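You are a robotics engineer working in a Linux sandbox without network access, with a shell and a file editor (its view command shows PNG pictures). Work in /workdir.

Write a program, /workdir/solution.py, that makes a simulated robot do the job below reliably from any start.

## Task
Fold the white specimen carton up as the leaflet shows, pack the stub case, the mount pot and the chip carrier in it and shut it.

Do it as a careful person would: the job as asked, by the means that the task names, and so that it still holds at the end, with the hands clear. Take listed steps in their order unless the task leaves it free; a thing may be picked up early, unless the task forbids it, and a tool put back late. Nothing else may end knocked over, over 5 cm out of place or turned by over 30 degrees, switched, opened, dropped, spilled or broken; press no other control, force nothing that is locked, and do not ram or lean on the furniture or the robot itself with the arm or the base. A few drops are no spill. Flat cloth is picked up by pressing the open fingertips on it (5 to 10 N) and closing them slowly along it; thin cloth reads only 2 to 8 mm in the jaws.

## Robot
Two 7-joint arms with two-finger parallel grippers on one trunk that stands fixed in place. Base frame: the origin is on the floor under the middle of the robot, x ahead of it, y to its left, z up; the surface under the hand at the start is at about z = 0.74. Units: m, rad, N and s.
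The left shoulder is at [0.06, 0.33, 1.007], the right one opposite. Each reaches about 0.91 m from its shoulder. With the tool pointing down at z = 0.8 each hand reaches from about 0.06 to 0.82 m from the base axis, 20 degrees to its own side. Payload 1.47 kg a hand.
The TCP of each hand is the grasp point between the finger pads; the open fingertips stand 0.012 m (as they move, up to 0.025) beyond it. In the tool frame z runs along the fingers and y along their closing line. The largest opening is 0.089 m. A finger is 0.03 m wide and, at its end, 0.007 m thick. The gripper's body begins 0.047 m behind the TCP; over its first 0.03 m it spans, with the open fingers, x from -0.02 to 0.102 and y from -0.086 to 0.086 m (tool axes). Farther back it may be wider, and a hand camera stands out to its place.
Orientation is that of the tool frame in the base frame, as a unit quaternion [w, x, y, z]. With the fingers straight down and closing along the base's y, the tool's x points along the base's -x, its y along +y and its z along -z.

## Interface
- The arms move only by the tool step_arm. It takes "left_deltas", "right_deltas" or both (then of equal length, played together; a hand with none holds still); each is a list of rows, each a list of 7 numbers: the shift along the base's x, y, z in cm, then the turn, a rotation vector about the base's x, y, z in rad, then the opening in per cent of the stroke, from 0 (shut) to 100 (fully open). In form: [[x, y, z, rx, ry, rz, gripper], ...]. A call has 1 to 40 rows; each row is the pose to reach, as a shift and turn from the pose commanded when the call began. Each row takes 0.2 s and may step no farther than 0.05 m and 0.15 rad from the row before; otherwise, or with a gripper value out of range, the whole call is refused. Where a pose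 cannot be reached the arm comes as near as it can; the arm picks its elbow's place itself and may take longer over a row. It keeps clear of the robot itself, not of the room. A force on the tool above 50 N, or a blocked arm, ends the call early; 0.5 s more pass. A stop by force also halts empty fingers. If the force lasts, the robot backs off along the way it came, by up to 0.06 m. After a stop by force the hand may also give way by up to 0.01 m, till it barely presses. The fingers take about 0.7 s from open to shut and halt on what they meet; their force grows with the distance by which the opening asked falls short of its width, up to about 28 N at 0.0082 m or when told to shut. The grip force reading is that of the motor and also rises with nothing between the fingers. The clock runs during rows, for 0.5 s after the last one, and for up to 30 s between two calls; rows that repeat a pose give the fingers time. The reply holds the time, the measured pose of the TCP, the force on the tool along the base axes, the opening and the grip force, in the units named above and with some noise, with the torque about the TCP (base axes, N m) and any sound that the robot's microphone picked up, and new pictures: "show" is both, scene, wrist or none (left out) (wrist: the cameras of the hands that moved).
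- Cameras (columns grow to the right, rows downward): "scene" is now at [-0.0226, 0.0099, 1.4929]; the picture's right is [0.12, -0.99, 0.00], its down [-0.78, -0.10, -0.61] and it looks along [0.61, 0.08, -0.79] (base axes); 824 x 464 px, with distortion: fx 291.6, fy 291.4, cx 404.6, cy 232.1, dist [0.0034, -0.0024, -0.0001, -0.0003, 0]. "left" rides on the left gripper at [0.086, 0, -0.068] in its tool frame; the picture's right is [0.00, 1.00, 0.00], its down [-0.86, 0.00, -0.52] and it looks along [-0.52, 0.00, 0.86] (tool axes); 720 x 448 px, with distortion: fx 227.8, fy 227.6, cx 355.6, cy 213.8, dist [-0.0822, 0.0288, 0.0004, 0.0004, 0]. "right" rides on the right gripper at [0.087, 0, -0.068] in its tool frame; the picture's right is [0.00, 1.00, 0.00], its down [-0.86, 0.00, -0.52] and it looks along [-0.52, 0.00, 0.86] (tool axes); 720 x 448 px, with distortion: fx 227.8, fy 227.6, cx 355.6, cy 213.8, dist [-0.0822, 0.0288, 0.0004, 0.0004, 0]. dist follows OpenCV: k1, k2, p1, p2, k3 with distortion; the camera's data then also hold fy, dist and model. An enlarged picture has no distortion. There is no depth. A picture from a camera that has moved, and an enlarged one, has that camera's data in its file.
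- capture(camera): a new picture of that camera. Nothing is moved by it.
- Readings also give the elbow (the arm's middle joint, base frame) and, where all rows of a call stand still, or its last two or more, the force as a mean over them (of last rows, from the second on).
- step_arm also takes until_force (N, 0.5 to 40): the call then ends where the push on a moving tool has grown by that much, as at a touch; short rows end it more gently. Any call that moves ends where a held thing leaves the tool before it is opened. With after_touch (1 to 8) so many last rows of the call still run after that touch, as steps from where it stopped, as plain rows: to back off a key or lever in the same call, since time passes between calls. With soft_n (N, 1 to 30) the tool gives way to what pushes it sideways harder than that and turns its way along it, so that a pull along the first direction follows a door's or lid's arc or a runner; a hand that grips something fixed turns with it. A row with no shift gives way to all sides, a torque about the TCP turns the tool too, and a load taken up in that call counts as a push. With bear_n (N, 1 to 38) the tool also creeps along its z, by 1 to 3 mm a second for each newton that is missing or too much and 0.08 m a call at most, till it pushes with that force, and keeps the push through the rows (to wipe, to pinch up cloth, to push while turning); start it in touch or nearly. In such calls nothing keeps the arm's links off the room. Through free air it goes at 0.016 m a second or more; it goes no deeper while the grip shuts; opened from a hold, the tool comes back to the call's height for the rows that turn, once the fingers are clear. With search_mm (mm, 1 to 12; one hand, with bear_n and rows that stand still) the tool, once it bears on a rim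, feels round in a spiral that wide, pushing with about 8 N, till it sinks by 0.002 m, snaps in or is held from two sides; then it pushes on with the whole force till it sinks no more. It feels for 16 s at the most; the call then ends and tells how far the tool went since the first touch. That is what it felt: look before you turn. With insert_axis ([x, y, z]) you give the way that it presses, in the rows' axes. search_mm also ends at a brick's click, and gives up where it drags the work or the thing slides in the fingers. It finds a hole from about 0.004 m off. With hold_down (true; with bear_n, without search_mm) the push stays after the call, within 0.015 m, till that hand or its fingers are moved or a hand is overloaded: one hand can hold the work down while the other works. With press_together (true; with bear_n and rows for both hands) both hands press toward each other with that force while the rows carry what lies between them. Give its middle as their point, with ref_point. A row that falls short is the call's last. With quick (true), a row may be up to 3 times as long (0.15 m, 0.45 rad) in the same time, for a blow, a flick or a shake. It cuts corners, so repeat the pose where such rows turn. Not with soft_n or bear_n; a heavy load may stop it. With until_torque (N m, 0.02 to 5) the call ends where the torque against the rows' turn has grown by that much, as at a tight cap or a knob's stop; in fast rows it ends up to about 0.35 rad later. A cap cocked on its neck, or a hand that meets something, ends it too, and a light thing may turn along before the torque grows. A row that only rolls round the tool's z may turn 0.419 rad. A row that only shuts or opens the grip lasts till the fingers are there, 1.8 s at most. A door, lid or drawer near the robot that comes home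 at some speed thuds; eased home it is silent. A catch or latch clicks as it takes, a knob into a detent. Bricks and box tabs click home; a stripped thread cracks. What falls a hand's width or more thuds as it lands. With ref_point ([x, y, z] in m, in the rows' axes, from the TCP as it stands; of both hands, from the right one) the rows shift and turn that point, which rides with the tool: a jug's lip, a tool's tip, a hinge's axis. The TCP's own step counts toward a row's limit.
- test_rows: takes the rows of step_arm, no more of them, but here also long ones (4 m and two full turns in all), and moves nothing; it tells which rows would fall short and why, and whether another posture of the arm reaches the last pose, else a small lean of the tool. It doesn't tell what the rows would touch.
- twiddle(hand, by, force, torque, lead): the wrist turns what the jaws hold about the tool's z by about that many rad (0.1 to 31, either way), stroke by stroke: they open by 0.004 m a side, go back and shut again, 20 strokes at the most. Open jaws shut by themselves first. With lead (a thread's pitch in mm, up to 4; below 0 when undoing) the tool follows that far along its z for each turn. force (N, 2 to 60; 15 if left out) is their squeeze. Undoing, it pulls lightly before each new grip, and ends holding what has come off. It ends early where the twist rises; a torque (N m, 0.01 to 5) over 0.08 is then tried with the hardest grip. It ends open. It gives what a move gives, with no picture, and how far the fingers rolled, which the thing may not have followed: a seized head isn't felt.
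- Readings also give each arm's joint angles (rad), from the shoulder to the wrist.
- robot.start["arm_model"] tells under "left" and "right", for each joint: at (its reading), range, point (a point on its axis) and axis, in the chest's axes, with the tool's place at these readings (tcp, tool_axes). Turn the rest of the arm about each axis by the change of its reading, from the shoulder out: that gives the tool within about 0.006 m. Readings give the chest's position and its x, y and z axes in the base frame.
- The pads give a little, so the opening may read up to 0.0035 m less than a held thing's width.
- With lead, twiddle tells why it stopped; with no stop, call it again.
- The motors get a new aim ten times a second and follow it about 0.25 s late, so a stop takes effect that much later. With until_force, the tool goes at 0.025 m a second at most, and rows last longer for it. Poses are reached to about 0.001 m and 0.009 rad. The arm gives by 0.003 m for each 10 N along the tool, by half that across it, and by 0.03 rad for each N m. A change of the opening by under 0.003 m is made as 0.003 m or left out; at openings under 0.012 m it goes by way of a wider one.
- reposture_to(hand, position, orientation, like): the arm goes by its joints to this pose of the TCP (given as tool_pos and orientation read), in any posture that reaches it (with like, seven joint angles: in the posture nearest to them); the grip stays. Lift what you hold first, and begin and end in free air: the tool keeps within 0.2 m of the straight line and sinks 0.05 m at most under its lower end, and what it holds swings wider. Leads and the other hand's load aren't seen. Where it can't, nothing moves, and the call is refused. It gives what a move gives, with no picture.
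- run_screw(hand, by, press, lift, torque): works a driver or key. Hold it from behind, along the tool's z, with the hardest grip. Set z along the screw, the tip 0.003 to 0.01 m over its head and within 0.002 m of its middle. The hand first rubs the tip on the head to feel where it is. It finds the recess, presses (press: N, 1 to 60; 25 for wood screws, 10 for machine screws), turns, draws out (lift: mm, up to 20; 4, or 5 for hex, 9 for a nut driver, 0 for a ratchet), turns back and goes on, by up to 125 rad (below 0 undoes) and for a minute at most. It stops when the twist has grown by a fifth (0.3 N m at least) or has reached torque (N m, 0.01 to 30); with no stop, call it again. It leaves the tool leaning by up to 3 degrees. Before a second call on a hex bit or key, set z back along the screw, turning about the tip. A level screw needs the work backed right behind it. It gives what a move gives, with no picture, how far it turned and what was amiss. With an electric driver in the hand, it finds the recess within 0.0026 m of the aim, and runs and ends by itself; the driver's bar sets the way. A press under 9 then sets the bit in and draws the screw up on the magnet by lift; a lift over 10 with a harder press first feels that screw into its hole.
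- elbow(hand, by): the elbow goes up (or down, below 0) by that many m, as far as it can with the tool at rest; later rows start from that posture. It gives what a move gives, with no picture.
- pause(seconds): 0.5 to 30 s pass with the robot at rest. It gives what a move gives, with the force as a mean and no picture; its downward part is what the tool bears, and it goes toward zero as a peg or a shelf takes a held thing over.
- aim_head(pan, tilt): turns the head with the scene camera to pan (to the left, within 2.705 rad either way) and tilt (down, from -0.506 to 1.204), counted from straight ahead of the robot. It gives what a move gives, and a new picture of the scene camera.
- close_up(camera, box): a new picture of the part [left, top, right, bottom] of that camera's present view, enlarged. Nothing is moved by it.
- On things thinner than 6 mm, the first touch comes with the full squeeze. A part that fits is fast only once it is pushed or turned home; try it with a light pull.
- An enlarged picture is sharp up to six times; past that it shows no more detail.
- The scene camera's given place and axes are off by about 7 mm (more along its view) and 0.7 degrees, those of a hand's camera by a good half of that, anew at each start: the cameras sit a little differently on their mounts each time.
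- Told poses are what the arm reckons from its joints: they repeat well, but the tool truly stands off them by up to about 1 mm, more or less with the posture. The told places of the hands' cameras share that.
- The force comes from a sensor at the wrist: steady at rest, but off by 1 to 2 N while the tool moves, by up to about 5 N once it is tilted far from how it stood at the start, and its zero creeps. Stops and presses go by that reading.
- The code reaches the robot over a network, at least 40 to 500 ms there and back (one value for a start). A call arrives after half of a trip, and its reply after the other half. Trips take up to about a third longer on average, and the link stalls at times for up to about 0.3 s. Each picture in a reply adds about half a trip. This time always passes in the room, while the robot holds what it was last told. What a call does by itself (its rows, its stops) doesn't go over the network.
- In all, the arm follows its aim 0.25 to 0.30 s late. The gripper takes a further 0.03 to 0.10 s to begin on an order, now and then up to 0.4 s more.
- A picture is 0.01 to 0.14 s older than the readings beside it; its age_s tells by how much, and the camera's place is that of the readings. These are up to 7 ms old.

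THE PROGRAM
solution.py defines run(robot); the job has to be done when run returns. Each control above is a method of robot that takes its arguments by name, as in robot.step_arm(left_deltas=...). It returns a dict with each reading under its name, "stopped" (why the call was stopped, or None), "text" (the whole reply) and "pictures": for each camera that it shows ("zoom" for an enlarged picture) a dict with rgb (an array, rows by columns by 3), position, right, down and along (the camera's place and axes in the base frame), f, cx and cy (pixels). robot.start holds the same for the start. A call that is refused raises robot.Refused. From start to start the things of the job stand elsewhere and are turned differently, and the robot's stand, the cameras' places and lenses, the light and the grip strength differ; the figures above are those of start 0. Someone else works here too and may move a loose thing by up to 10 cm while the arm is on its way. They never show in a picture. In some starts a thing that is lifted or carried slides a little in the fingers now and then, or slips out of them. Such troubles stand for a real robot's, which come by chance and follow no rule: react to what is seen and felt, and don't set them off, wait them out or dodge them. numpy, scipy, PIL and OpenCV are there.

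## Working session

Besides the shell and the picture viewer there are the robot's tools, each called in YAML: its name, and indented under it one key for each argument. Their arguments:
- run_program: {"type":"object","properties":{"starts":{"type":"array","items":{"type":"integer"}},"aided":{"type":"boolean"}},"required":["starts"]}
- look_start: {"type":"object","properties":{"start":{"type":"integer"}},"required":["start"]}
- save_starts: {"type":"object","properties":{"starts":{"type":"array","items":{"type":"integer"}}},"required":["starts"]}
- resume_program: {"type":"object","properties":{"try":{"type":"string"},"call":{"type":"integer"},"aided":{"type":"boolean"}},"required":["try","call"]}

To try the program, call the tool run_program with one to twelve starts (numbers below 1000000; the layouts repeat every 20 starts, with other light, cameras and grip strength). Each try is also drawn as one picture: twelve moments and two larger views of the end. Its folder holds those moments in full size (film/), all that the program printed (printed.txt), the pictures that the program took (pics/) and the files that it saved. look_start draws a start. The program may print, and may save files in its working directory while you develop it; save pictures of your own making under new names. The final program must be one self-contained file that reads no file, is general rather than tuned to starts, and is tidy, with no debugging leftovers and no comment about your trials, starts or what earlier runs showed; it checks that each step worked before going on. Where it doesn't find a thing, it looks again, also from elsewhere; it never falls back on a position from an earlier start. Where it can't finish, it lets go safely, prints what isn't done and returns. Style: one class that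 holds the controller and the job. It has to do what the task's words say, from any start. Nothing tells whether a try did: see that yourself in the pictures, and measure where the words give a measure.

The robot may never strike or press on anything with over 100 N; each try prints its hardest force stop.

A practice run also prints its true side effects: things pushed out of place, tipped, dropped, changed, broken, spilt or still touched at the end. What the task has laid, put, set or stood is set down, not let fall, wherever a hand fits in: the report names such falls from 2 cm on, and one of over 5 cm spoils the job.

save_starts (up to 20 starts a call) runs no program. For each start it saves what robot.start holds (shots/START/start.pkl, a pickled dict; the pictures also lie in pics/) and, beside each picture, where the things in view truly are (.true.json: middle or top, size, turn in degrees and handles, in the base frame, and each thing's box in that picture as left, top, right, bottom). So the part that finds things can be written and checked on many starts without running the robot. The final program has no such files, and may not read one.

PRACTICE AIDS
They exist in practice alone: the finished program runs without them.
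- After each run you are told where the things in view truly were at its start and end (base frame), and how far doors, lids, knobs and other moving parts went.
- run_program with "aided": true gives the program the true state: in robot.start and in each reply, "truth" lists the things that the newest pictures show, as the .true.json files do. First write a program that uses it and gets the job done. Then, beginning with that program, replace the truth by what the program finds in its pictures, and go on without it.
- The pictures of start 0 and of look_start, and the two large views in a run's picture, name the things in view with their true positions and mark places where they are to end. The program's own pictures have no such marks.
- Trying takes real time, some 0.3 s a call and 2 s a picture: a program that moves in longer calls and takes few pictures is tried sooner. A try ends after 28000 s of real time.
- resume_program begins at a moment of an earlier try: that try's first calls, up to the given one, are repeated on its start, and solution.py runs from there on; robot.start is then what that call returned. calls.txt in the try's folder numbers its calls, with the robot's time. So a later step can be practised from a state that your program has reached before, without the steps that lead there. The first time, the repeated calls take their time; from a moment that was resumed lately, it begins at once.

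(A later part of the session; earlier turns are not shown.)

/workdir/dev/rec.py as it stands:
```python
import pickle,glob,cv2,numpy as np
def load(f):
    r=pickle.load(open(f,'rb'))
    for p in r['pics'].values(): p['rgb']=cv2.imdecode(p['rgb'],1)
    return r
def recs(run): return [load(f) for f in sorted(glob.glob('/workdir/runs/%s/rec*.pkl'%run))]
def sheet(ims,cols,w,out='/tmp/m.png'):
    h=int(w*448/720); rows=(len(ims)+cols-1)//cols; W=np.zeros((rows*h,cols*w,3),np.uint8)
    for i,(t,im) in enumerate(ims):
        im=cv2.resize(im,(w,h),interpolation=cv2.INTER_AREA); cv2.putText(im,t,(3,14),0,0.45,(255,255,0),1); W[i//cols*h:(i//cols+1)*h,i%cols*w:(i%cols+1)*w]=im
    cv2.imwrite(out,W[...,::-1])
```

```bash
cd /workdir/runs; for s in 3 8 9 12 14; do echo "=== $s"; awk '/# shut the lid/{f=1} f' 054_start$s/trace.txt | cut -c1-170 | head -34; done
```

```text
=== 3
    # shut the lid c375
c377 t613.3 L[0.0,319.8,97.6] F[-0.2,-0.2,-0.4] w35.7 
c378 t614.1 R[34.0,-26.3,114.4] F[0.8,-0.7,-0.2] w52.1 
c380 t617.8 R[0.3,-75.3,109.7] F[-0.9,-0.2,-0.5] w0.0 
      fit r50 q0.64 [0.5, -0.1, 0.1] iw+6
c384 t619.4 R[-0.1,-75.8,66.7] F[-0.7,0.1,-0.5] w0.0 
c385 t620.9 R[-0.7,-75.6,53.9] F[-1.1,-0.4,0.7] w0.0 until=2
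c386 t622.3 R[0.4,-75.4,52.2] F[-8.3,-1.7,19.7] w0.0 bear_=20
c387 t623.9 R[0.4,-75.5,52.2] F[0.6,1.0,18.8] w0.0 bear_=20
      fit r51 q0.60 [0.3, -0.3, 0.1] iw+6
c391 t627.7 L[-0.2,286.1,13.8] F[0.0,-2.8,-0.4] w3.2 R[-1.1,-75.9,52.1] F[0.3,1.1,19.5] w0.0 
c392 t635.4 L[0.3,273.5,76.9] F[-0.1,-1.2,-0.5] w3.2 R[-1.9,-75.7,51.8] F[-0.3,1.9,19.4] w0.0 
c393 t638.0 L[-0.3,276.5,129.0] F[-0.3,0.1,-0.7] w35.9 R[-1.8,-75.3,51.9] F[0.1,2.9,19.5] w0.0 
    lid raised  c393 t638 L[0,276,129] F[0,0,-1] w36 R[-2,-75,52] F[0,3,20] w0 | -0,0,-0.1 t0 ns=90 fs=90 nfe=90 ffe=90 nbe~94 fbe~93 fw=89 wt=94 iw=86 lid=2 lf=70 nw=89 
c394 t639.8 L[1.2,325.6,40.0] F[-0.4,-0.1,-0.5] w0.0 R[-1.8,-75.4,51.9] F[-0.8,2.2,19.6] w0.0 
c395 t648.4 L[-0.6,90.3,89.1] F[-0.4,1.0,0.2] w0.0 R[-1.9,-75.7,51.8] F[-0.1,2.0,19.5] w0.0 
c396 t649.6 L[0.0,84.2,67.0] F[-0.1,1.8,0.5] w0.0 R[-1.9,-75.8,51.8] F[-0.2,1.8,19.4] w0.0 
    back up     c396 t650 L[0,84,67] F[0,2,0] w0 R[-2,-76,52] F[0,2,19] w0 | -0,-0,-0.2 t0 ns~90 fs~90 nfe=90 ffe=90 nbe=94 fbe=93 fw=89 wt=94 iw=86 bw=91 lid=10 lf~70 nw
c397 t654.2 L[-0.6,17.6,77.0] F[-2.2,2.0,4.2] w0.0 R[-1.7,-76.1,51.8] F[0.1,1.5,18.7] w0.0 
    lid 70      c397 t654 L[-1,18,77] F[-2,2,4] w0 R[-2,-76,52] F[0,1,19] w0 | -0,-1,-0.2 t0 ns~90 fs~90 nfe=90 ffe=90 nbe~94 fbe=99 fw=89 wt=94 iw=86 bw=91 lid=66 lf=70 
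c398 t658.0 R[-1.6,-76.1,50.2] F[1.8,0.5,13.7] w0.0 bear_=14
    rolled      c398 t658 L[0,18,77] F[-2,2,5] w0 R[-2,-76,50] F[2,0,14] w0 | 0,-1,-0.5 t0 ns~90 fs~90 nfe=90 ffe=90 nbe~94 fbe=98 fw=89 wt=94 iw=86 bw=91 lid=66 lf=103 n
c399 t660.3 L[0.0,13.9,63.6] F[-4.0,4.3,11.6] w0.0 R[-1.6,-76.3,50.1] F[2.1,0.4,13.3] w0.0 
    lid 84      c399 t660 L[0,14,64] F[-4,4,12] w0 R[-2,-76,50] F[2,0,13] w0 | 0,-1,-0.5 t0 ns~90 fs~90 nfe=90 ffe=90 nbe~94 fbe=94 fw=89 wt=94 iw=86 bw=91 lid=78 lf=118 
c400 t663.9 R[-6.6,-167.5,90.8] F[-0.0,-0.4,-0.5] w0.0 
c401 t665.7 L[0.2,15.6,49.7] F[-0.0,-0.4,1.3] w0.0 
    lid 90      c401 t666 L[0,16,50] F[0,0,1] w0 R[-7,-167,90] F[0,0,0] w0 | 0,-1,-0.5 t0 ns=90 fs=90 nfe~90 ffe~90 nbe=90 fbe=90 fw~89 wt=94 iw=86 bw=88 lid=95 lf=85 nw=
c402 t668.5 L[-0.1,16.0,89.3] F[-0.5,0.2,-0.5] w0.0 
c403 t669.3 L[0.4,16.2,111.6] F[-0.6,-0.1,-0.3] w0.0 
c405 t673.3 R[-7.0,-167.0,101.2] F[0.1,-0.4,-0.4] w0.0 
    coloured 0.025 c408 t676 L[-105,442,180] F[0,0,0] w0 R[-147,-296,180] F[0,-1,0] w0 | 0,-1,-0.7 t0 ns=90 fs~90 nfe~90 ffe=90 nbe=90 fbe~90 fw=89 wt=94 iw=86 bw~88 lid=
      angle r52 lid 92 true 94.6
    shut        c408 t676 L[-105,442,180] F[0,0,0] w0 R[-147,-296,180] F[0,-1,0] w0 | 0,-1,-0.7 t0 ns=90 fs~90 nfe~90 ffe=90 nbe=90 fbe~90 fw=89 wt=94 iw=86 bw~88 lid=95 
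    end         c408 t676 L[-105,442,180] F[0,0,0] w0 R[-147,-296,180] F[0,-1,0] w0 | 0,-1,-0.7 t0 ns=90 fs~90 nfe~90 ffe=90 nbe=90 fbe~90 fw=89 wt=94 iw=86 bw~88 lid=95 
=== 8
    # shut the lid c410
c412 t823.5 L[0.2,315.8,99.2] F[0.4,-0.4,0.6] w36.3 
c413 t824.6 R[34.0,-25.2,114.3] F[-0.1,-0.3,0.0] w51.7 
c415 t828.7 R[-0.3,-75.7,109.7] F[-0.1,-1.0,0.0] w0.0 
      fit r58 q0.55 [0.4, 2.0, 0.0] 
c419 t832.1 R[-0.1,-76.4,66.9] F[0.4,-1.1,0.2] w0.0 
c420 t834.1 R[-0.4,-76.8,49.9] F[0.1,-1.0,0.2] w0.0 until=2
c421 t835.9 R[-0.3,-76.3,31.9] F[0.2,-0.9,0.0] w0.0 bear_=20
c422 t837.5 R[-0.5,-75.8,5.5] F[0.1,-0.8,0.1] w0.0 bear_=20
      fit r59 q0.77 [1.1, -0.1, 0.2] 
c426 t843.4 L[0.2,287.9,14.5] F[0.1,-0.7,0.5] w2.7 R[0.2,-86.5,3.5] F[-4.7,-1.9,20.0] w0.0 
c427 t851.3 L[-1.0,273.8,76.3] F[0.1,-1.0,0.1] w2.7 R[0.2,-86.5,3.5] F[-4.9,-1.9,19.5] w0.0 
c428 t854.5 L[-0.1,273.7,129.6] F[0.2,-0.3,0.3] w35.9 R[0.2,-86.5,3.5] F[-4.8,-2.0,19.7] w0.0 
    lid raised  c428 t854 L[0,274,130] F[0,0,0] w36 R[0,-87,4] F[-5,-2,20] w0 | -0,0,-0.2 t0 ns=90 fs=90 nfe~90 ffe=90 nbe~94 fbe=94 fw=89 wt=93 iw=86 lf=72 nw=90 fwg=92
c429 t856.6 L[-0.0,325.8,39.7] F[-0.0,-0.3,0.7] w0.0 R[0.2,-86.4,3.5] F[-5.2,-2.0,20.0] w0.0 
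c430 t865.5 L[-0.5,90.6,88.6] F[0.5,0.8,0.6] w0.0 R[0.2,-86.5,3.5] F[-4.7,-1.7,19.4] w0.0 
c431 t867.1 L[0.3,84.5,67.3] F[-0.4,2.5,3.0] w0.0 R[0.2,-86.5,3.5] F[-4.8,-1.8,19.7] w0.0 
    back up     c431 t867 L[0,85,67] F[0,3,3] w0 R[0,-87,4] F[-5,-2,20] w0 | 0,-1,0.1 t0 ns~90 fs~90 nfe~90 ffe=90 nbe=94 fbe=94 fw=89 wt=93 iw=86 bw=91 lid=9 lf=72 nw=90
c432 t872.1 L[-0.6,17.3,75.2] F[-1.0,-0.2,2.1] w0.0 R[0.2,-86.5,3.5] F[-4.5,-1.7,19.6] w0.0 
    lid 70      c432 t872 L[-1,17,75] F[-1,0,2] w0 R[0,-87,4] F[-5,-2,20] w0 | -0,-1,0.4 t0 ns~90 fs~90 nfe~90 ffe=90 nbe=100 fbe=100 fw=89 wt=93 iw=86 bw=91 lid=67 lf=72
c433 t876.2 R[3.2,-105.3,0.1] F[-0.4,5.6,13.4] w0.0 bear_=14
    rolled      c433 t876 L[0,18,75] F[0,0,1] w0 R[3,-105,0] F[0,6,13] w0 | -0,0,0.4 t0 ns~90 fs~90 nfe~90 ffe=90 nbe=94 fbe=95 fw=89 wt=93 iw=86 bw=90 lid=68 lf=88 nw=90
c434 t878.8 L[0.0,14.5,58.6] F[-0.3,0.3,4.0] w0.0 R[3.2,-105.4,0.0] F[-0.6,5.2,13.8] w0.0 
    lid 84      c434 t879 L[0,14,59] F[0,0,4] w0 R[3,-105,0] F[-1,5,14] w0 | -0,0,0.4 t0 ns~90 fs~90 nfe~90 ffe=90 nbe=94 fbe=95 fw=89 wt=93 iw=86 bw=91 lid=82 lf=58 nw=9
c435 t882.8 R[0.4,-198.9,44.3] F[-0.0,-0.2,0.0] w0.0 
c436 t885.0 L[0.0,14.0,54.3] F[-2.1,-0.9,10.3] w0.0 
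    lid 90      c436 t885 L[0,14,54] F[-2,-1,10] w0 R[0,-199,44] F[0,0,0] w0 | -1,0,0.4 t0 ns=90 fs=90 nfe~90 ffe~90 nbe=94 fbe=95 fw~89 wt=93 iw=86 bw=91 lid=86 lf=34 nw
c437 t888.1 L[0.1,16.0,89.5] F[0.4,-0.2,0.7] w0.0 
c438 t889.3 L[-0.2,16.4,111.8] F[0.1,-0.0,0.5] w0.0 
c440 t894.3 R[0.2,-198.6,105.6] F[-0.2,-0.4,-0.3] w0.0 
    coloured 0.248 c443 t897 L[-31,466,180] F[0,0,0] w0 R[-34,-275,180] F[0,0,0] w0 | -1,0,0.5 t0 ns=90 fs=90 nfe~90 ffe=90 nbe~89 fbe~89 fw=89 wt=93 iw=86 bw~80 lid=50 l
    FAILED the lid has sprung open c443 t897 L[-31,466,180] F[0,0,0] w0 R[-34,-275,180] F[0,0,0] w0 | -1,0,0.5 t0 ns=90 fs=90 nfe~90 ffe=90 nbe~89 fbe~89 fw=89 wt=93 iw=8
      fit r60 q0.90 [0.8, 0.5, 0.1] lf+10
      spot r61 stub [0.4, -2.1, 0.2] tilt 0
=== 9
    # shut the lid c375
c376 t632.3 L[33.3,-25.8,112.9] F[0.1,-0.4,-0.8] w51.5 
c378 t635.9 L[-0.4,313.2,99.7] F[0.3,-0.5,-0.4] w35.5 
      fit r50 q0.52 [-0.9, 0.4, -0.2] 
c383 t639.8 R[0.7,-75.2,66.9] F[1.2,0.3,0.6] w0.0 
c384 t641.3 R[0.3,-75.6,54.1] F[1.0,-0.2,1.5] w0.0 until=2
c385 t642.7 R[0.3,-75.6,52.3] F[-4.4,-0.3,20.0] w0.0 bear_=20
c386 t644.2 R[0.3,-75.7,52.4] F[3.3,2.9,19.5] w0.0 bear_=20
      fit r51 q0.55 [-0.4, -0.4, -0.1] 
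c390 t648.6 L[-0.8,286.2,14.2] F[0.3,-3.1,-0.6] w2.9 R[0.2,-76.9,52.3] F[2.7,2.4,19.6] w0.0 
c391 t656.3 L[-0.2,273.4,76.9] F[0.6,-0.6,-0.4] w3.2 R[0.0,-76.5,52.2] F[0.9,2.2,19.4] w0.0 
c392 t659.0 L[-0.4,272.8,128.3] F[0.2,-0.4,-0.5] w35.8 R[0.0,-76.6,52.2] F[1.4,2.4,19.2] w0.0 
    lid raised  c392 t659 L[0,273,128] F[0,0,0] w36 R[0,-77,52] F[1,2,19] w0 | -1,1,-0.2 t0 ns=90 fs=90 nfe=90 ffe=90 nbe~93 fbe~94 fw=89 wt=93 iw=87 lid=5 lf=70 nw=91 fw
c393 t661.0 L[0.1,326.1,40.3] F[0.4,-0.3,-0.2] w0.0 R[0.0,-76.7,52.2] F[0.8,2.3,19.7] w0.0 
c394 t669.6 L[-0.5,90.9,89.3] F[-0.4,0.7,0.4] w0.0 R[0.2,-77.0,52.3] F[1.0,2.0,19.3] w0.0 
c395 t670.9 L[-0.1,84.0,66.2] F[-0.2,0.9,0.8] w0.0 R[0.2,-76.9,52.2] F[0.9,2.2,19.6] w0.0 
    back up     c395 t671 L[0,84,66] F[0,1,1] w0 R[0,-77,52] F[1,2,20] w0 | -1,0,-0.3 t0 ns~90 fs~90 nfe=90 ffe=90 nbe=93 fbe=94 fw=89 wt=93 iw=87 bw=91 lid=12 lf~70 nw=9
c396 t675.5 L[-0.8,17.4,76.8] F[-0.3,1.1,3.8] w0.0 R[0.3,-77.1,52.1] F[1.2,1.4,19.2] w0.0 
    lid 70      c396 t676 L[-1,17,77] F[0,1,4] w0 R[0,-77,52] F[1,1,19] w0 | -1,0,-0.3 t0 ns~90 fs~90 nfe=90 ffe=90 nbe=100 fbe~94 fw=89 wt=92 iw=87 bw=91 lid=66 lf=70 nw
c397 t679.4 R[-2.0,-80.2,37.9] F[-4.6,-10.0,15.2] w0.0 bear_=14
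    rolled      c397 t679 L[-1,19,77] F[0,3,4] w0 R[-2,-80,38] F[-5,-10,15] w0 | -0,11,0.1 t0 ns~90 fs~90 nfe=90 ffe=90 nbe=97 fbe~94 fw=90 wt=92 iw=87 bw=91 lid=69 lf=75
c398 t681.6 L[-0.0,16.1,70.4] F[-7.8,14.0,25.8] w0.0 R[-1.3,-79.1,37.9] F[-2.3,-6.5,15.2] w0.0 
    lid 84      c398 t682 L[0,16,70] F[-8,14,26] w0 R[-1,-79,38] F[-2,-6,15] w0 | 0,12,-0.3 t0 ns~90 fs~90 nfe=90 ffe=90 nbe~97 fbe=106 fw=90 wt=92 iw=87 bw=91 lid=74 lf=
c399 t685.3 R[-3.9,-166.8,81.3] F[0.1,0.4,0.1] w0.0 
c400 t687.1 L[1.5,13.9,55.3] F[1.4,-1.5,7.7] w0.0 
    lid 90      c400 t687 L[2,14,55] F[1,-1,8] w0 R[-4,-167,81] F[0,0,0] w0 | 2,8,-0.2 t0 ns=90 fs=90 nfe~90 ffe~90 nbe=93 fbe=94 fw~90 wt=92 iw=87 bw=90 lid=86 lf=35 nw=
c401 t690.0 L[-0.1,15.6,89.7] F[0.2,-0.2,-0.4] w0.0 
c402 t690.8 L[-0.9,15.9,111.5] F[-0.0,-0.1,-0.3] w0.0 
c404 t695.1 R[-3.4,-166.7,104.3] F[0.5,0.4,0.1] w0.0 
    coloured 0.255 c407 t697 L[-36,515,180] F[0,-1,0] w0 R[-85,-223,180] F[1,0,0] w0 | 2,9,-0.2 t0 ns=90 fs=90 nfe~90 ffe=90 nbe=90 fbe~90 fw=89 wt=92 iw=87 bw~82 lid=47 
    FAILED the lid has sprung open c407 t697 L[-36,515,180] F[0,-1,0] w0 R[-85,-223,180] F[1,0,0] w0 | 2,9,-0.2 t0 ns=90 fs=90 nfe~90 ffe=90 nbe=90 fbe~90 fw=89 wt=92 iw=
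      fit r52 q0.69 [-1.6, -0.4, -0.2] lf+14
      spot r53 stub [2.0, -1.7, 0.4] tilt 0
      spot r53 moun False []
=== 12
    # shut the lid c389
c390 t681.6 L[33.4,-25.5,115.5] F[-0.7,0.5,-0.5] w52.5 
c392 t684.2 L[1.1,318.7,98.3] F[-0.3,0.3,-0.1] w35.2 
c394 t687.7 R[-0.2,-75.9,110.3] F[0.3,0.5,-0.1] w0.0 
      fit r53 q0.56 [-0.3, 0.9, -0.2] 
c398 t689.7 R[0.4,-76.2,67.6] F[0.3,0.2,-0.3] w0.0 
c399 t691.3 R[0.5,-76.2,53.5] F[-0.1,-0.3,0.8] w0.0 until=2
c400 t692.7 R[0.9,-75.7,52.0] F[-7.3,-1.3,20.1] w0.0 bear_=20
c401 t694.4 R[0.8,-75.9,52.1] F[2.0,1.2,18.7] w0.0 bear_=20
      fit r54 q0.69 [-0.3, -0.4, -0.2] 
c405 t698.8 L[0.7,286.8,13.5] F[-0.2,0.2,-0.2] w2.9 R[0.7,-77.2,51.9] F[0.9,1.2,20.6] w0.0 
c406 t707.3 L[0.9,273.8,76.3] F[0.3,0.7,0.3] w3.2 R[0.6,-76.8,51.9] F[1.4,1.3,20.6] w0.0 
c407 t709.9 L[1.0,275.8,128.7] F[-0.3,0.2,0.1] w36.0 R[0.6,-76.9,51.9] F[1.1,1.4,20.5] w0.0 
    lid raised  c407 t710 L[1,276,129] F[0,0,0] w36 R[1,-77,52] F[1,1,20] w0 | -0,-1,-0.2 t0 ns=89 fs=89 nfe~90 ffe=90 nbe~94 fbe=94 fw=89 wt=91 iw=89 lf=70 nw=90 fwg=90
c408 t712.6 L[0.9,324.3,40.3] F[-0.3,1.2,-0.8] w0.0 R[-5.4,-78.1,25.7] F[0.1,0.2,-0.2] w0.0 
c409 t721.2 L[0.8,90.1,89.6] F[-0.4,1.7,0.2] w0.0 R[-5.1,-78.5,25.8] F[0.2,-0.5,0.0] w0.0 
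c410 t722.5 L[2.1,84.6,68.6] F[-0.1,4.2,4.1] w0.0 R[-5.0,-79.0,26.0] F[0.7,-1.3,-0.7] w0.0 
    back up     c410 t722 L[2,85,69] F[0,4,4] w0 R[-5,-79,26] F[1,-1,-1] w0 | -0,7,-0.5 t0 ns~89 fs~89 nfe~90 ffe=90 nbe=94 fbe=94 fw=89 wt=90 iw=89 bw=91 lid=22 lf=72 nw
c411 t727.4 L[0.8,16.5,76.1] F[-0.4,0.2,1.4] w0.0 R[-5.1,-78.0,25.7] F[0.0,0.3,0.0] w0.0 
    lid 70      c411 t727 L[1,17,76] F[0,0,1] w0 R[-5,-78,26] F[0,0,0] w0 | -1,8,-0.1 t0 ns~89 fs~89 nfe~90 ffe=90 nbe=97 fbe=97 fw=89 wt=90 iw=89 bw=91 lid=70 lf=72 nw=9
c412 t731.2 R[-4.2,-77.8,0.3] F[-5.0,-0.8,13.8] w0.0 bear_=14
    rolled      c412 t731 L[1,17,76] F[0,2,2] w0 R[-4,-78,0] F[-5,-1,14] w0 | -0,16,-0.7 t0 ns=89 fs=89 nfe~90 ffe=90 nbe~97 fbe~97 fw=89 wt=90 iw=89 bw=86 lid=77 lf=106 
c413 t733.5 L[1.5,14.8,70.0] F[-6.6,10.3,19.3] w0.0 R[-4.2,-77.9,0.3] F[-5.0,-1.6,14.4] w0.0 
    lid 84      c413 t734 L[1,15,70] F[-7,10,19] w0 R[-4,-78,0] F[-5,-2,14] w0 | 1,16,-0.6 t0 ns=89 fs=89 nfe~90 ffe=90 nbe~97 fbe~97 fw=89 wt=90 iw=89 bw=87 lid=80 lf=12
c414 t737.3 R[-5.4,-168.1,42.5] F[0.7,0.4,-0.2] w0.0 
c415 t739.2 L[0.7,14.9,50.5] F[-0.7,0.6,1.3] w0.0 
    lid 90      c415 t739 L[1,15,50] F[-1,1,1] w0 R[-5,-168,42] F[0,0,0] w0 | 1,16,-0.5 t0 ns=89 fs=89 nfe~90 ffe~90 nbe~97 fbe=90 fw=89 wt=90 iw=89 bw=88 lid=93 lf=87 nw
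c416 t742.1 L[0.6,14.8,89.4] F[-0.5,0.5,-0.3] w0.0 
c417 t743.1 L[0.6,14.7,112.4] F[-0.6,0.4,-0.4] w0.0 
c419 t747.4 R[-5.8,-168.7,102.9] F[-0.2,0.1,-0.5] w0.0 
    coloured 0.027 c422 t750 L[-198,478,180] F[0,0,0] w0 R[-227,-261,180] F[0,0,0] w0 | 1,16,-0.3 t0 ns=89 fs~89 nfe~90 ffe=90 nbe=89 fbe~90 fw=89 wt=90 iw=89 bw~87 lid=9
      angle r55 lid 93 true 92.5
    shut        c422 t750 L[-198,478,180] F[0,0,0] w0 R[-227,-261,180] F[0,0,0] w0 | 1,16,-0.3 t0 ns=89 fs~89 nfe~90 ffe=90 nbe=89 fbe~90 fw=89 wt=90 iw=89 bw~87 lid=92 l
    end         c422 t750 L[-198,478,180] F[0,0,0] w0 R[-227,-261,180] F[0,0,0] w0 | 1,16,-0.3 t0 ns=89 fs~89 nfe~90 ffe=90 nbe=89 fbe~90 fw=89 wt=90 iw=89 bw~87 lid=92 l
=== 14
    # shut the lid c375
c377 t618.4 L[-0.0,314.2,100.2] F[0.1,-0.2,0.0] w36.0 
c378 t619.2 R[34.1,-25.5,113.2] F[-0.5,-0.1,0.3] w51.5 
c380 t622.4 R[-0.2,-76.0,109.7] F[-0.8,-0.3,0.9] w0.0 
      fit r50 q0.50 [0.0, 1.0, 0.2] 
c384 t624.0 R[0.2,-76.3,67.2] F[-0.8,-0.2,1.0] w0.0 
c385 t625.4 R[-0.5,-76.1,54.5] F[-0.8,-0.0,1.0] w0.0 until=2
c386 t626.8 R[-0.3,-75.5,36.1] F[-1.1,-0.3,0.9] w0.0 bear_=20
c387 t628.0 R[-0.6,-76.2,20.6] F[-0.8,-0.0,0.8] w0.0 bear_=20
      fit r51 q0.72 [-0.0, -0.3, 0.1] 
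c391 t631.9 L[-0.2,287.6,14.5] F[0.2,-0.3,-0.1] w2.7 R[-0.5,-86.9,6.2] F[-0.8,-0.2,1.0] w0.0 
c392 t639.4 L[-0.2,273.1,77.1] F[0.2,-0.0,-0.2] w2.7 R[-0.5,-86.9,6.1] F[-0.9,-0.1,0.9] w0.0 
c393 t642.0 L[0.0,273.4,129.5] F[0.5,0.2,-0.5] w36.0 R[-0.5,-86.9,6.1] F[-0.9,-0.2,1.0] w0.0 
    lid raised  c393 t642 L[0,273,129] F[1,0,0] w36 R[-1,-87,6] F[-1,0,1] w0 | -1,-1,-0.2 t0 ns=90 fs=90 nfe=90 ffe=90 nbe~93 fbe~93 fw=89 wt=92 iw=87 lf=72 nw=91 fwg=90
c394 t644.0 L[1.0,325.2,41.0] F[-0.1,-0.5,-0.3] w0.0 R[-0.4,-87.0,6.0] F[-0.6,-0.2,0.9] w0.0 
c395 t652.6 L[0.5,90.7,89.5] F[0.2,0.9,0.7] w0.0 R[-0.4,-87.2,6.1] F[-0.9,-0.6,1.2] w0.0 
c396 t653.8 L[0.2,84.6,65.9] F[0.4,0.8,0.0] w0.0 R[-0.4,-87.2,6.1] F[-0.7,-0.9,0.8] w0.0 
    back up     c396 t654 L[0,85,66] F[0,1,0] w0 R[0,-87,6] F[-1,-1,1] w0 | -1,-1,-0.1 t0 ns~90 fs~90 nfe=90 ffe=90 nbe=93 fbe=93 fw=89 wt=92 iw=87 bw=91 lid=9 lf~72 nw=9
c397 t658.3 L[0.2,17.9,75.1] F[0.4,0.3,1.1] w0.0 R[-0.5,-86.7,6.0] F[-0.7,-0.2,0.7] w0.0 
    lid 70      c397 t658 L[0,18,75] F[0,0,1] w0 R[-1,-87,6] F[-1,0,1] w0 | -1,-1,0.2 t0 ns~90 fs~90 nfe=90 ffe=90 nbe~93 fbe=99 fw=89 wt=92 iw=87 bw=91 lid=67 lf=72 nw=9
c398 t662.1 R[2.6,-96.3,1.1] F[-2.7,4.8,14.6] w0.0 bear_=14
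    rolled      c398 t662 L[0,18,75] F[0,0,1] w0 R[3,-96,1] F[-3,5,15] w0 | -1,2,0.2 t0 ns~90 fs~90 nfe=90 ffe=90 nbe~93 fbe=94 fw=89 wt=92 iw=87 bw=89 lid=70 lf=96 nw=91
c399 t664.3 L[-0.2,14.7,58.0] F[0.6,0.1,0.6] w0.0 R[2.6,-96.5,1.1] F[-2.9,4.6,14.7] w0.0 
    lid 84      c399 t664 L[0,15,58] F[1,0,1] w0 R[3,-97,1] F[-3,5,15] w0 | -1,2,0.2 t0 ns~90 fs~90 nfe=90 ffe=90 nbe~93 fbe=94 fw=89 wt=92 iw=87 bw=89 lid=86 lf=93 nw=91
c400 t667.9 R[-0.8,-191.4,43.9] F[-0.4,-0.2,0.2] w0.0 
c401 t669.7 L[-0.4,16.2,49.9] F[0.4,-0.7,1.0] w0.0 
    lid 90      c401 t670 L[0,16,50] F[0,-1,1] w0 R[-1,-191,43] F[0,0,0] w0 | -1,2,0.2 t0 ns=90 fs=90 nfe~90 ffe~90 nbe=89 fbe=89 fw~89 wt=92 iw=87 bw=88 lid=94 lf=86 nw=
c402 t672.4 L[0.1,15.8,89.7] F[-0.0,-0.2,-0.4] w0.0 
c403 t673.2 L[-0.1,16.8,111.8] F[0.3,-0.1,-0.4] w0.0 
c405 t677.4 R[-0.7,-191.6,103.1] F[-0.9,0.2,-0.2] w0.0 
    coloured 0.034 c408 t680 L[-151,470,180] F[0,0,0] w0 R[-198,-269,180] F[-1,0,0] w0 | -1,2,0.1 t0 ns=90 fs~90 nfe~90 ffe=90 nbe=89 fbe~89 fw=89 wt=92 iw=87 bw~88 lid=9
    FAILED the lid has sprung open c408 t680 L[-151,470,180] F[0,0,0] w0 R[-198,-269,180] F[-1,0,0] w0 | -1,2,0.1 t0 ns=90 fs~90 nfe~90 ffe=90 nbe=89 fbe~89 fw=89 wt=92 i
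      fit r52 q0.25 [-6.2, -3.3, -86.0] lid-42 lf-15
      fit r53 q0.21 [-4.9, 12.7, -85.8] lid-46 lf-14
```

```bash
cd /workdir/runs; for s in 8 9; do echo "=== $s"; awk '/FAILED the lid/{f=1} f' 054_start$s/log.txt | sed -E 's/ (ns|fs|nfe|ffe|fw|wt|iw)[=~]-?[0-9]+//g' | cut -c1-200 ; done; echo; grep -n -B12 -A3 "do not get round" 054_start8/trace.txt | cut -c1-200; grep -n -B6 -A6 "stretched" 054_start12/trace.txt | cut -c1-220
```

```text
=== 8
FAILED the lid has sprung open c443 t897 L[-31,466,180] F[0,0,0] w0 R[-34,-275,180] F[0,0,0] w0 | -1,0,0.5 t0 nbe~89 fbe~89 bw~80 lid=50 lf=57 nw=90 fwg=92
  fit r60 q0.90 [0.8, 0.5, 0.1] lf+10
  spot r61 stub [0.4, -2.1, 0.2] tilt 0
  spot r61 moun False [np.float64(31.3)]
  spot r61 chip [1.6, -2.0, 1.0] tilt 0
costs 0.8 0.5 [375. -82.   0.] c447 t900 L[-26,466,180] F[0,0,0] w0 R[-35,-274,180] F[0,0,0] w0 | 1,0,0.1 t0 nbe~89 fbe~89 bw~80 lid=50 lf=57 nw=90 fwg=92
  fit r62 q0.55 [2.1, 2.4, 0.9] lf+8
  fit r63 q0.74 [0.6, 0.7, 0.3] nw-15
lid raised  c463 t937 L[0,279,129] F[1,-1,1] w36 R[-2,-86,4] F[-5,-2,21] w0 | 1,1,0.3 t0 nbe=89 fbe=89 bw=50 lid=50 lf=57 nw~90 fwg~92
back up     c466 t950 L[1,86,73] F[-4,8,15] w0 R[-2,-86,4] F[-5,-2,20] w0 | 0,-0,0.3 t0 nbe=91 fbe=91 bw=63 lid=61 lf=57 nw=90 fwg=92
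lid 70      c467 t956 L[-1,18,76] F[1,-1,1] w0 R[-2,-86,4] F[-5,-2,20] w0 | 0,0,0.3 t0 nbe=89 fbe=89 bw=85 lid=74 lf=57 nw=88 fwg=89
rolled      c468 t960 L[0,18,75] F[0,0,1] w0 R[1,-104,0] F[-1,7,13] w0 | 0,1,0.3 t0 nbe=89 fbe=89 bw=85 lid=74 lf=80 nw=88 fwg=89
lid 84      c469 t962 L[0,14,60] F[0,-1,4] w0 R[1,-104,0] F[-1,7,13] w0 | 0,1,0.3 t0 nbe=89 fbe=89 bw=87 lid=86 lf=54 nw=88 fwg=89
lid 90      c471 t968 L[0,14,55] F[-2,-2,10] w0 R[-2,-198,44] F[0,0,0] w0 | 1,1,0.3 t0 nbe=89 fbe=89 bw=87 lid=89 lf=32 nw=88 fwg=89
coloured 0.242 c478 t980 L[-35,458,180] F[0,-1,0] w0 R[-31,-282,181] F[0,0,0] w0 | 1,1,0.2 t0 nbe~88 fbe~89 bw~80 lid=53 lf=55 nw=88 fwg=89
FAILED the lid has sprung open c478 t980 L[-35,458,180] F[0,-1,0] w0 R[-31,-282,181] F[0,0,0] w0 | 1,1,0.2 t0 nbe~88 fbe~89 bw~80 lid=53 lf=55 nw=88 fwg=89
  fit r64 q0.94 [1.1, 0.5, 0.3] lf+11 nw-11
  spot r65 stub [0.3, -2.5, 1.1] tilt 0
  spot r65 moun False [np.float64(31.4)]
  spot r65 chip [1.5, -2.0, 0.7] tilt 0
costs 0.8 0.5 [375. -98.   0.] c482 t983 L[-35,457,180] F[0,0,1] w0 R[-30,-283,180] F[0,0,0] w0 | 1,1,0.3 t0 nbe~88 fbe~89 bw~80 lid=53 lf=55 nw=88 fwg=89
  fit r66 q0.58 [1.8, 1.3, 1.0] lf+10
  fit r67 q0.58 [1.3, 1.7, 0.7] fbe-7
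lid raised  c498 t1019 L[-1,280,130] F[0,0,1] w36 R[-1,-77,51] F[0,-2,19] w0 | 1,2,0.7 t0 nbe=88 fbe=89 bw~52 lid=53 lf~55 nw=88 fwg=89
back up     c501 t1032 L[1,87,75] F[-7,11,20] w0 R[-1,-77,51] F[1,-2,19] w0 | 1,1,0.8 t0 nbe=92 fbe=92 bw=61 lid=62 lf=56 nw=88 fwg=89
lid 70      c502 t1037 L[0,18,76] F[0,0,2] w0 R[-1,-78,51] F[0,-3,20] w0 | 2,0,0.4 t0 nbe=89 fbe=89 bw=85 lid=74 lf=56 nw=88 fwg=88
rolled      c503 t1041 L[0,17,78] F[-1,2,5] w0 R[-1,-78,50] F[1,-7,15] w0 | 2,0,0.4 t0 nbe=89 fbe=89 bw=86 lid=72 lf=95 nw=88 fwg=88
lid 84      c504 t1044 L[-1,14,61] F[-1,2,7] w0 R[-1,-78,50] F[2,-5,14] w0 | 2,0,0.4 t0 nbe=89 fbe=89 bw=87 lid=85 lf=100 nw=88 fwg=88
lid 90      c506 t1050 L[0,16,50] F[0,-1,3] w0 R[-5,-167,93] F[0,0,0] w0 | 1,1,-0.3 t0 nbe=89 fbe=89 bw=87 lid=94 lf=86 nw=88 fwg=88
coloured 0.017 c513 t1062 L[-38,458,180] F[0,-1,0] w0 R[-28,-282,180] F[0,0,0] w0 | 1,1,-0.3 t0 nbe~89 fbe~89 bw~87 lid=94 lf=86 nw=88 fwg=88
  angle r68 lid 92 true 93.7
shut        c513 t1062 L[-38,458,180] F[0,-1,0] w0 R[-28,-282,180] F[0,0,0] w0 | 1,1,-0.3 t0 nbe~89 fbe~89 bw~87 lid=94 lf=86 nw=88 fwg=88
end         c513 t1062 L[-38,458,180] F[0,-1,0] w0 R[-28,-282,180] F[0,0,0] w0 | 1,1,-0.3 t0 nbe~89 fbe~89 bw~87 lid=94 lf=86 nw=88 fwg=88
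real 2661
=== 9
FAILED the lid has sprung open c407 t697 L[-36,515,180] F[0,-1,0] w0 R[-85,-223,180] F[1,0,0] w0 | 2,9,-0.2 t0 nbe=90 fbe~90 bw~82 lid=47 lf=56 nw=91 fwg~91
  fit r52 q0.69 [-1.6, -0.4, -0.2] lf+14
  spot r53 stub [2.0, -1.7, 0.4] tilt 0
  spot r53 moun False []
  spot r53 chip [3.2, -0.9, 1.1] tilt 0
costs 0.5 0.1 [ 410. -114.    0.] c411 t699 L[-39,505,180] F[0,-1,0] w0 R[-88,-233,180] F[1,0,0] w0 | -2,-0,-0.2 t0 nbe=90 fbe~90 bw~82 lid=47 lf=56 nw=91 fwg~91
  fit r54 q0.51 [-2.5, 2.2, -0.1] lf+10
  fit r55 q0.74 [-0.1, 0.3, 0.3] 
lid raised  c427 t729 L[-1,276,130] F[1,-1,0] w36 R[4,-86,4] F[-1,0,15] w0 | -0,0,0.3 t0 nbe=90 fbe=90 bw=50 lid=46 lf=56 nw~91 fwg~91
back up     c430 t741 L[1,85,72] F[-3,6,12] w0 R[4,-86,4] F[-1,0,14] w0 | -0,-0,0.1 t0 nbe=91 fbe=91 bw=65 lid=60 lf=56 nw=91 fwg=91
lid 70      c431 t745 L[0,17,76] F[0,0,0] w0 R[4,-86,4] F[-1,0,15] w0 | -0,0,0.1 t0 nbe=89 fbe=89 bw=85 lid=74 lf=56 nw=89 fwg=90
rolled      c432 t749 L[0,18,76] F[0,0,0] w0 R[6,-101,1] F[-1,5,13] w0 | -0,2,0.4 t0 nbe=89 fbe=89 bw=85 lid=75 lf=82 nw=89 fwg=90
lid 84      c433 t751 L[0,14,59] F[0,-1,3] w0 R[6,-101,1] F[-1,5,14] w0 | -0,2,0.4 t0 nbe=89 fbe=89 bw=87 lid=86 lf=52 nw=89 fwg=90
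lid 90      c435 t757 L[0,14,55] F[-2,-1,8] w0 R[3,-194,44] F[1,0,0] w0 | -0,2,0.5 t0 nbe=89 fbe=89 bw=87 lid=89 lf=30 nw=89 fwg=90
coloured 0.226 c442 t768 L[-40,497,180] F[1,0,0] w0 R[-84,-242,180] F[0,0,0] w0 | -0,2,0.3 t0 nbe~89 fbe~89 bw~81 lid=53 lf=54 nw=89 fwg=90
FAILED the lid has sprung open c442 t768 L[-40,497,180] F[1,0,0] w0 R[-84,-242,180] F[0,0,0] w0 | -0,2,0.3 t0 nbe~89 fbe~89 bw~81 lid=53 lf=54 nw=89 fwg=90
  fit r56 q0.82 [-1.1, -0.6, 0.2] lf+12
  spot r57 stub [0.7, -2.9, 3.3] tilt 0
  spot r57 moun False []
  spot r57 chip [2.9, -1.2, 2.2] tilt 0
costs 0.3 0.1 [ 410. -106.    0.] c446 t769 L[-39,494,180] F[1,0,0] w0 R[-86,-244,180] F[0,1,0] w0 | -1,-1,0.2 t0 nbe~89 fbe~89 bw~81 lid=53 lf=54 nw=89 fwg=90
  fit r58 q0.44 [-1.2, 1.9, 0.1] lf+8
  fit r59 q0.74 [-1.5, 1.0, 0.7] 
lid raised  c462 t800 L[-1,280,129] F[0,-1,-1] w36 R[1,-86,4] F[-3,0,18] w0 | -1,1,0.7 t0 nbe=88 fbe=89 bw=51 lid=52 lf~54 nw~89 fwg=90
back up     c465 t811 L[2,86,75] F[-4,8,15] w0 R[1,-86,4] F[-3,0,18] w0 | -1,-0,0.3 t0 nbe=92 fbe=92 bw=61 lid=62 lf=54 nw=89 fwg=90
lid 70      c466 t816 L[-1,18,76] F[1,0,0] w0 R[1,-86,4] F[-3,0,18] w0 | -2,-0,0.7 t0 nbe=89 fbe=89 bw=85 lid=74 lf=54 nw=88 fwg=88
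rolled      c467 t820 L[0,18,75] F[0,-1,0] w0 R[3,-101,1] F[-1,7,15] w0 | -1,3,0.7 t0 nbe=89 fbe=89 bw=85 lid=75 lf=81 nw=88 fwg=88
lid 84      c468 t822 L[0,14,60] F[1,-1,2] w0 R[3,-101,1] F[-1,7,14] w0 | -1,3,0.7 t0 nbe=89 fbe=89 bw=87 lid=86 lf=52 nw=88 fwg=88
lid 90      c470 t828 L[0,14,55] F[-1,-1,8] w0 R[0,-195,44] F[1,0,0] w0 | -1,3,0.6 t0 nbe=89 fbe=89 bw=87 lid=90 lf=30 nw=88 fwg=88
coloured 0.221 c477 t839 L[-44,487,180] F[1,-1,-1] w0 R[-85,-252,179] F[0,0,-1] w0 | -1,3,0.7 t0 nbe~88 fbe~89 bw~81 lid=54 lf=53 nw=88 fwg=88
FAILED the lid has sprung open c477 t839 L[-44,487,180] F[1,-1,-1] w0 R[-85,-252,179] F[0,0,-1] w0 | -1,3,0.7 t0 nbe~88 fbe~89 bw~81 lid=54 lf=53 nw=88 fwg=88
end         c477 t839 L[-44,487,180] F[1,-1,-1] w0 R[-85,-252,179] F[0,0,-1] w0 | -1,3,0.7 t0 nbe~88 fbe~89 bw~81 lid=54 lf=53 nw=88 fwg=88
real 2127

265-      fit r35 q0.85 [0.9, 0.8, 0.0] 
266-c317 t653.5 L[178.7,184.0,110.3] F[-0.1,0.0,0.2] w61.9 
267-      spot r36 stub [-0.5, -0.6, 0.9] tilt 0
268-    seen [-16. -46.   1.] c318 t654 L[179,184,110] F[0,0,0] w62 R[-42,-288,180] F[0,0,0] w0 | 1,1,-0.0 t0 ns~90 fs=90 nfe~90 ffe~90 nbe=94 fbe=94 fw=89 wt=93 iw~86 lf=72 nw~90 fwg=92
269-c319 t655.9 L[162.3,137.9,110.1] F[0.5,0.2,0.0] w61.9 
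270-      spot r37 stub [-0.3, -0.0, -0.2] tilt 0
271-    seen [ 0.  1. -1.] c320 t656 L[162,138,110] F[1,0,0] w62 R[-42,-288,180] F[0,0,0] w0 | 1,1,-0.1 t0 ns~90 fs=90 nfe~90 ffe=90 nbe=94 fbe=94 fw~89 wt=93 iw~86 lf=72 nw~90 fwg=92
272-c321 t658.3 L[162.8,138.6,55.3] F[0.2,0.3,0.1] w61.9 
273-      spot r38 stub [-0.5, 0.4, 0.2] tilt 0
274-    seen [-0.  0.  0.] c322 t658 L[163,139,55] F[0,0,0] w62 R[-42,-288,180] F[0,0,0] w0 | 1,1,-0.1 t0 ns~90 fs=90 nfe~90 ffe=90 nbe=94 fbe=94 fw~89 wt~93 iw~86 lf=72 nw=90 fwg=92
275-c323 t660.8 L[162.1,138.6,29.9] F[-0.3,0.2,0.2] w61.9 
276-c324 t662.7 L[163.5,137.8,20.3] F[-0.1,-0.2,0.4] w61.9 until=8
277:    FAILED the fingers do not get round the stub case c324 t663 L[163,138,20] F[0,0,0] w62 R[-42,-288,180] F[0,0,0] w0 | 1,1,-0.1 t0 ns~90 fs=90 nfe~90 ffe=90 nbe=94 fbe=94 fw~89 wt~93 iw~86 lf=72
278-c325 t664.2 L[161.9,139.6,115.3] F[-0.0,-0.2,0.3] w61.9 
279-      fit r39 q0.87 [1.6, 0.5, 0.2] 
280-      spot r40 stub [-0.5, -1.2, 1.0] tilt 0
316-    seen [ 0. -1. 90.] c354 t619 L[210,119,55] F[0,0,0] w62 R[-226,-262,180] F[0,0,0] w50 | -0,-1,-0.1 t0 ns~89 fs=89 nfe~90 ffe=90 nbe=94 fbe=94 fw~89 wt=91 iw=89 lf=72 nw~90 fwg=90
317-c355 t620.8 L[211.0,118.6,30.7] F[0.3,-0.3,0.2] w61.6 
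318-c356 t622.4 L[211.0,118.7,7.2] F[0.4,-0.4,0.4] w61.6 until=8
319-c357 t624.4 L[211.3,118.6,7.5] F[0.2,-0.3,0.2] w44.0 
320-    gripped     c357 t624 L[211,119,8] F[0,0,0] w44 R[-226,-262,180] F[0,0,0] w50 | -0,-1,-0.1 t0 ns~89 fs=89 nfe~90 ffe=90 nbe=94 fbe=94 fw~89 wt=91 iw=89 lf=72 nw~90 fwg=90
321-c358 t626.2 L[210.5,118.7,79.5] F[0.1,-0.4,-0.2] w44.0 
322:      ! left hand out of reach, approached as far as the arm can: row 13 (row 13: the arm is stretched; short by 0.016 m and 0.122 rad)
323-c359 t629.5 L[57.9,-4.2,78.9] F[0.4,-0.2,0.0] w44.0 
324-c360 t633.1 L[233.6,140.1,79.7] F[0.3,-0.4,0.3] w44.0 
325-c361 t637.3 L[234.2,140.7,6.7] F[0.1,-0.0,0.7] w44.0 until=5
326-    down        c361 t637 L[234,141,7] F[0,0,1] w44 R[-226,-262,180] F[0,0,0] w50 | -0,-1,-0.1 t0 ns~89 fs=89 nfe=90 ffe=90 nbe=94 fbe=94 fw~89 wt~91 iw~89 lf=72 nw=90 fwg=90
327-c362 t638.8 L[234.0,140.6,7.8] F[-0.0,-0.1,0.1] w52.0 
328-c363 t641.3 L[233.3,141.2,99.9] F[0.3,0.1,0.0] w52.0 
```

```bash
cd /workdir/dev; cat > /tmp/v.py <<'E'
from rec import *
ims=[]
for n in (36,38,39,40):
    r=load('/workdir/runs/054_start8/rec%03d.pkl'%n)
    for c,p in r['pics'].items(): ims.append(('%d %s'%(n,c),p['rgb']))
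    print(n,{k:np.round(v).tolist() for k,v in r['places'].items()},{k:(np.round(1000*np.array(t['centre'])).tolist(),t['yaw']) for k,t in r['truth'].items() if k in('stub case','mount pot','chip carrier')})
sheet(ims[:4],2,600)
E
PYTHONPATH=. python3 /tmp/v.py
```

```text
Traceback (most recent call last):
  File "/tmp/v.py", line 1, in <module>
    from rec import *
  File "/workdir/dev/rec.py", line 1, in <module>
    import pickle,glob,cv2,numpy as np
ModuleNotFoundError: No module named 'cv2'
```

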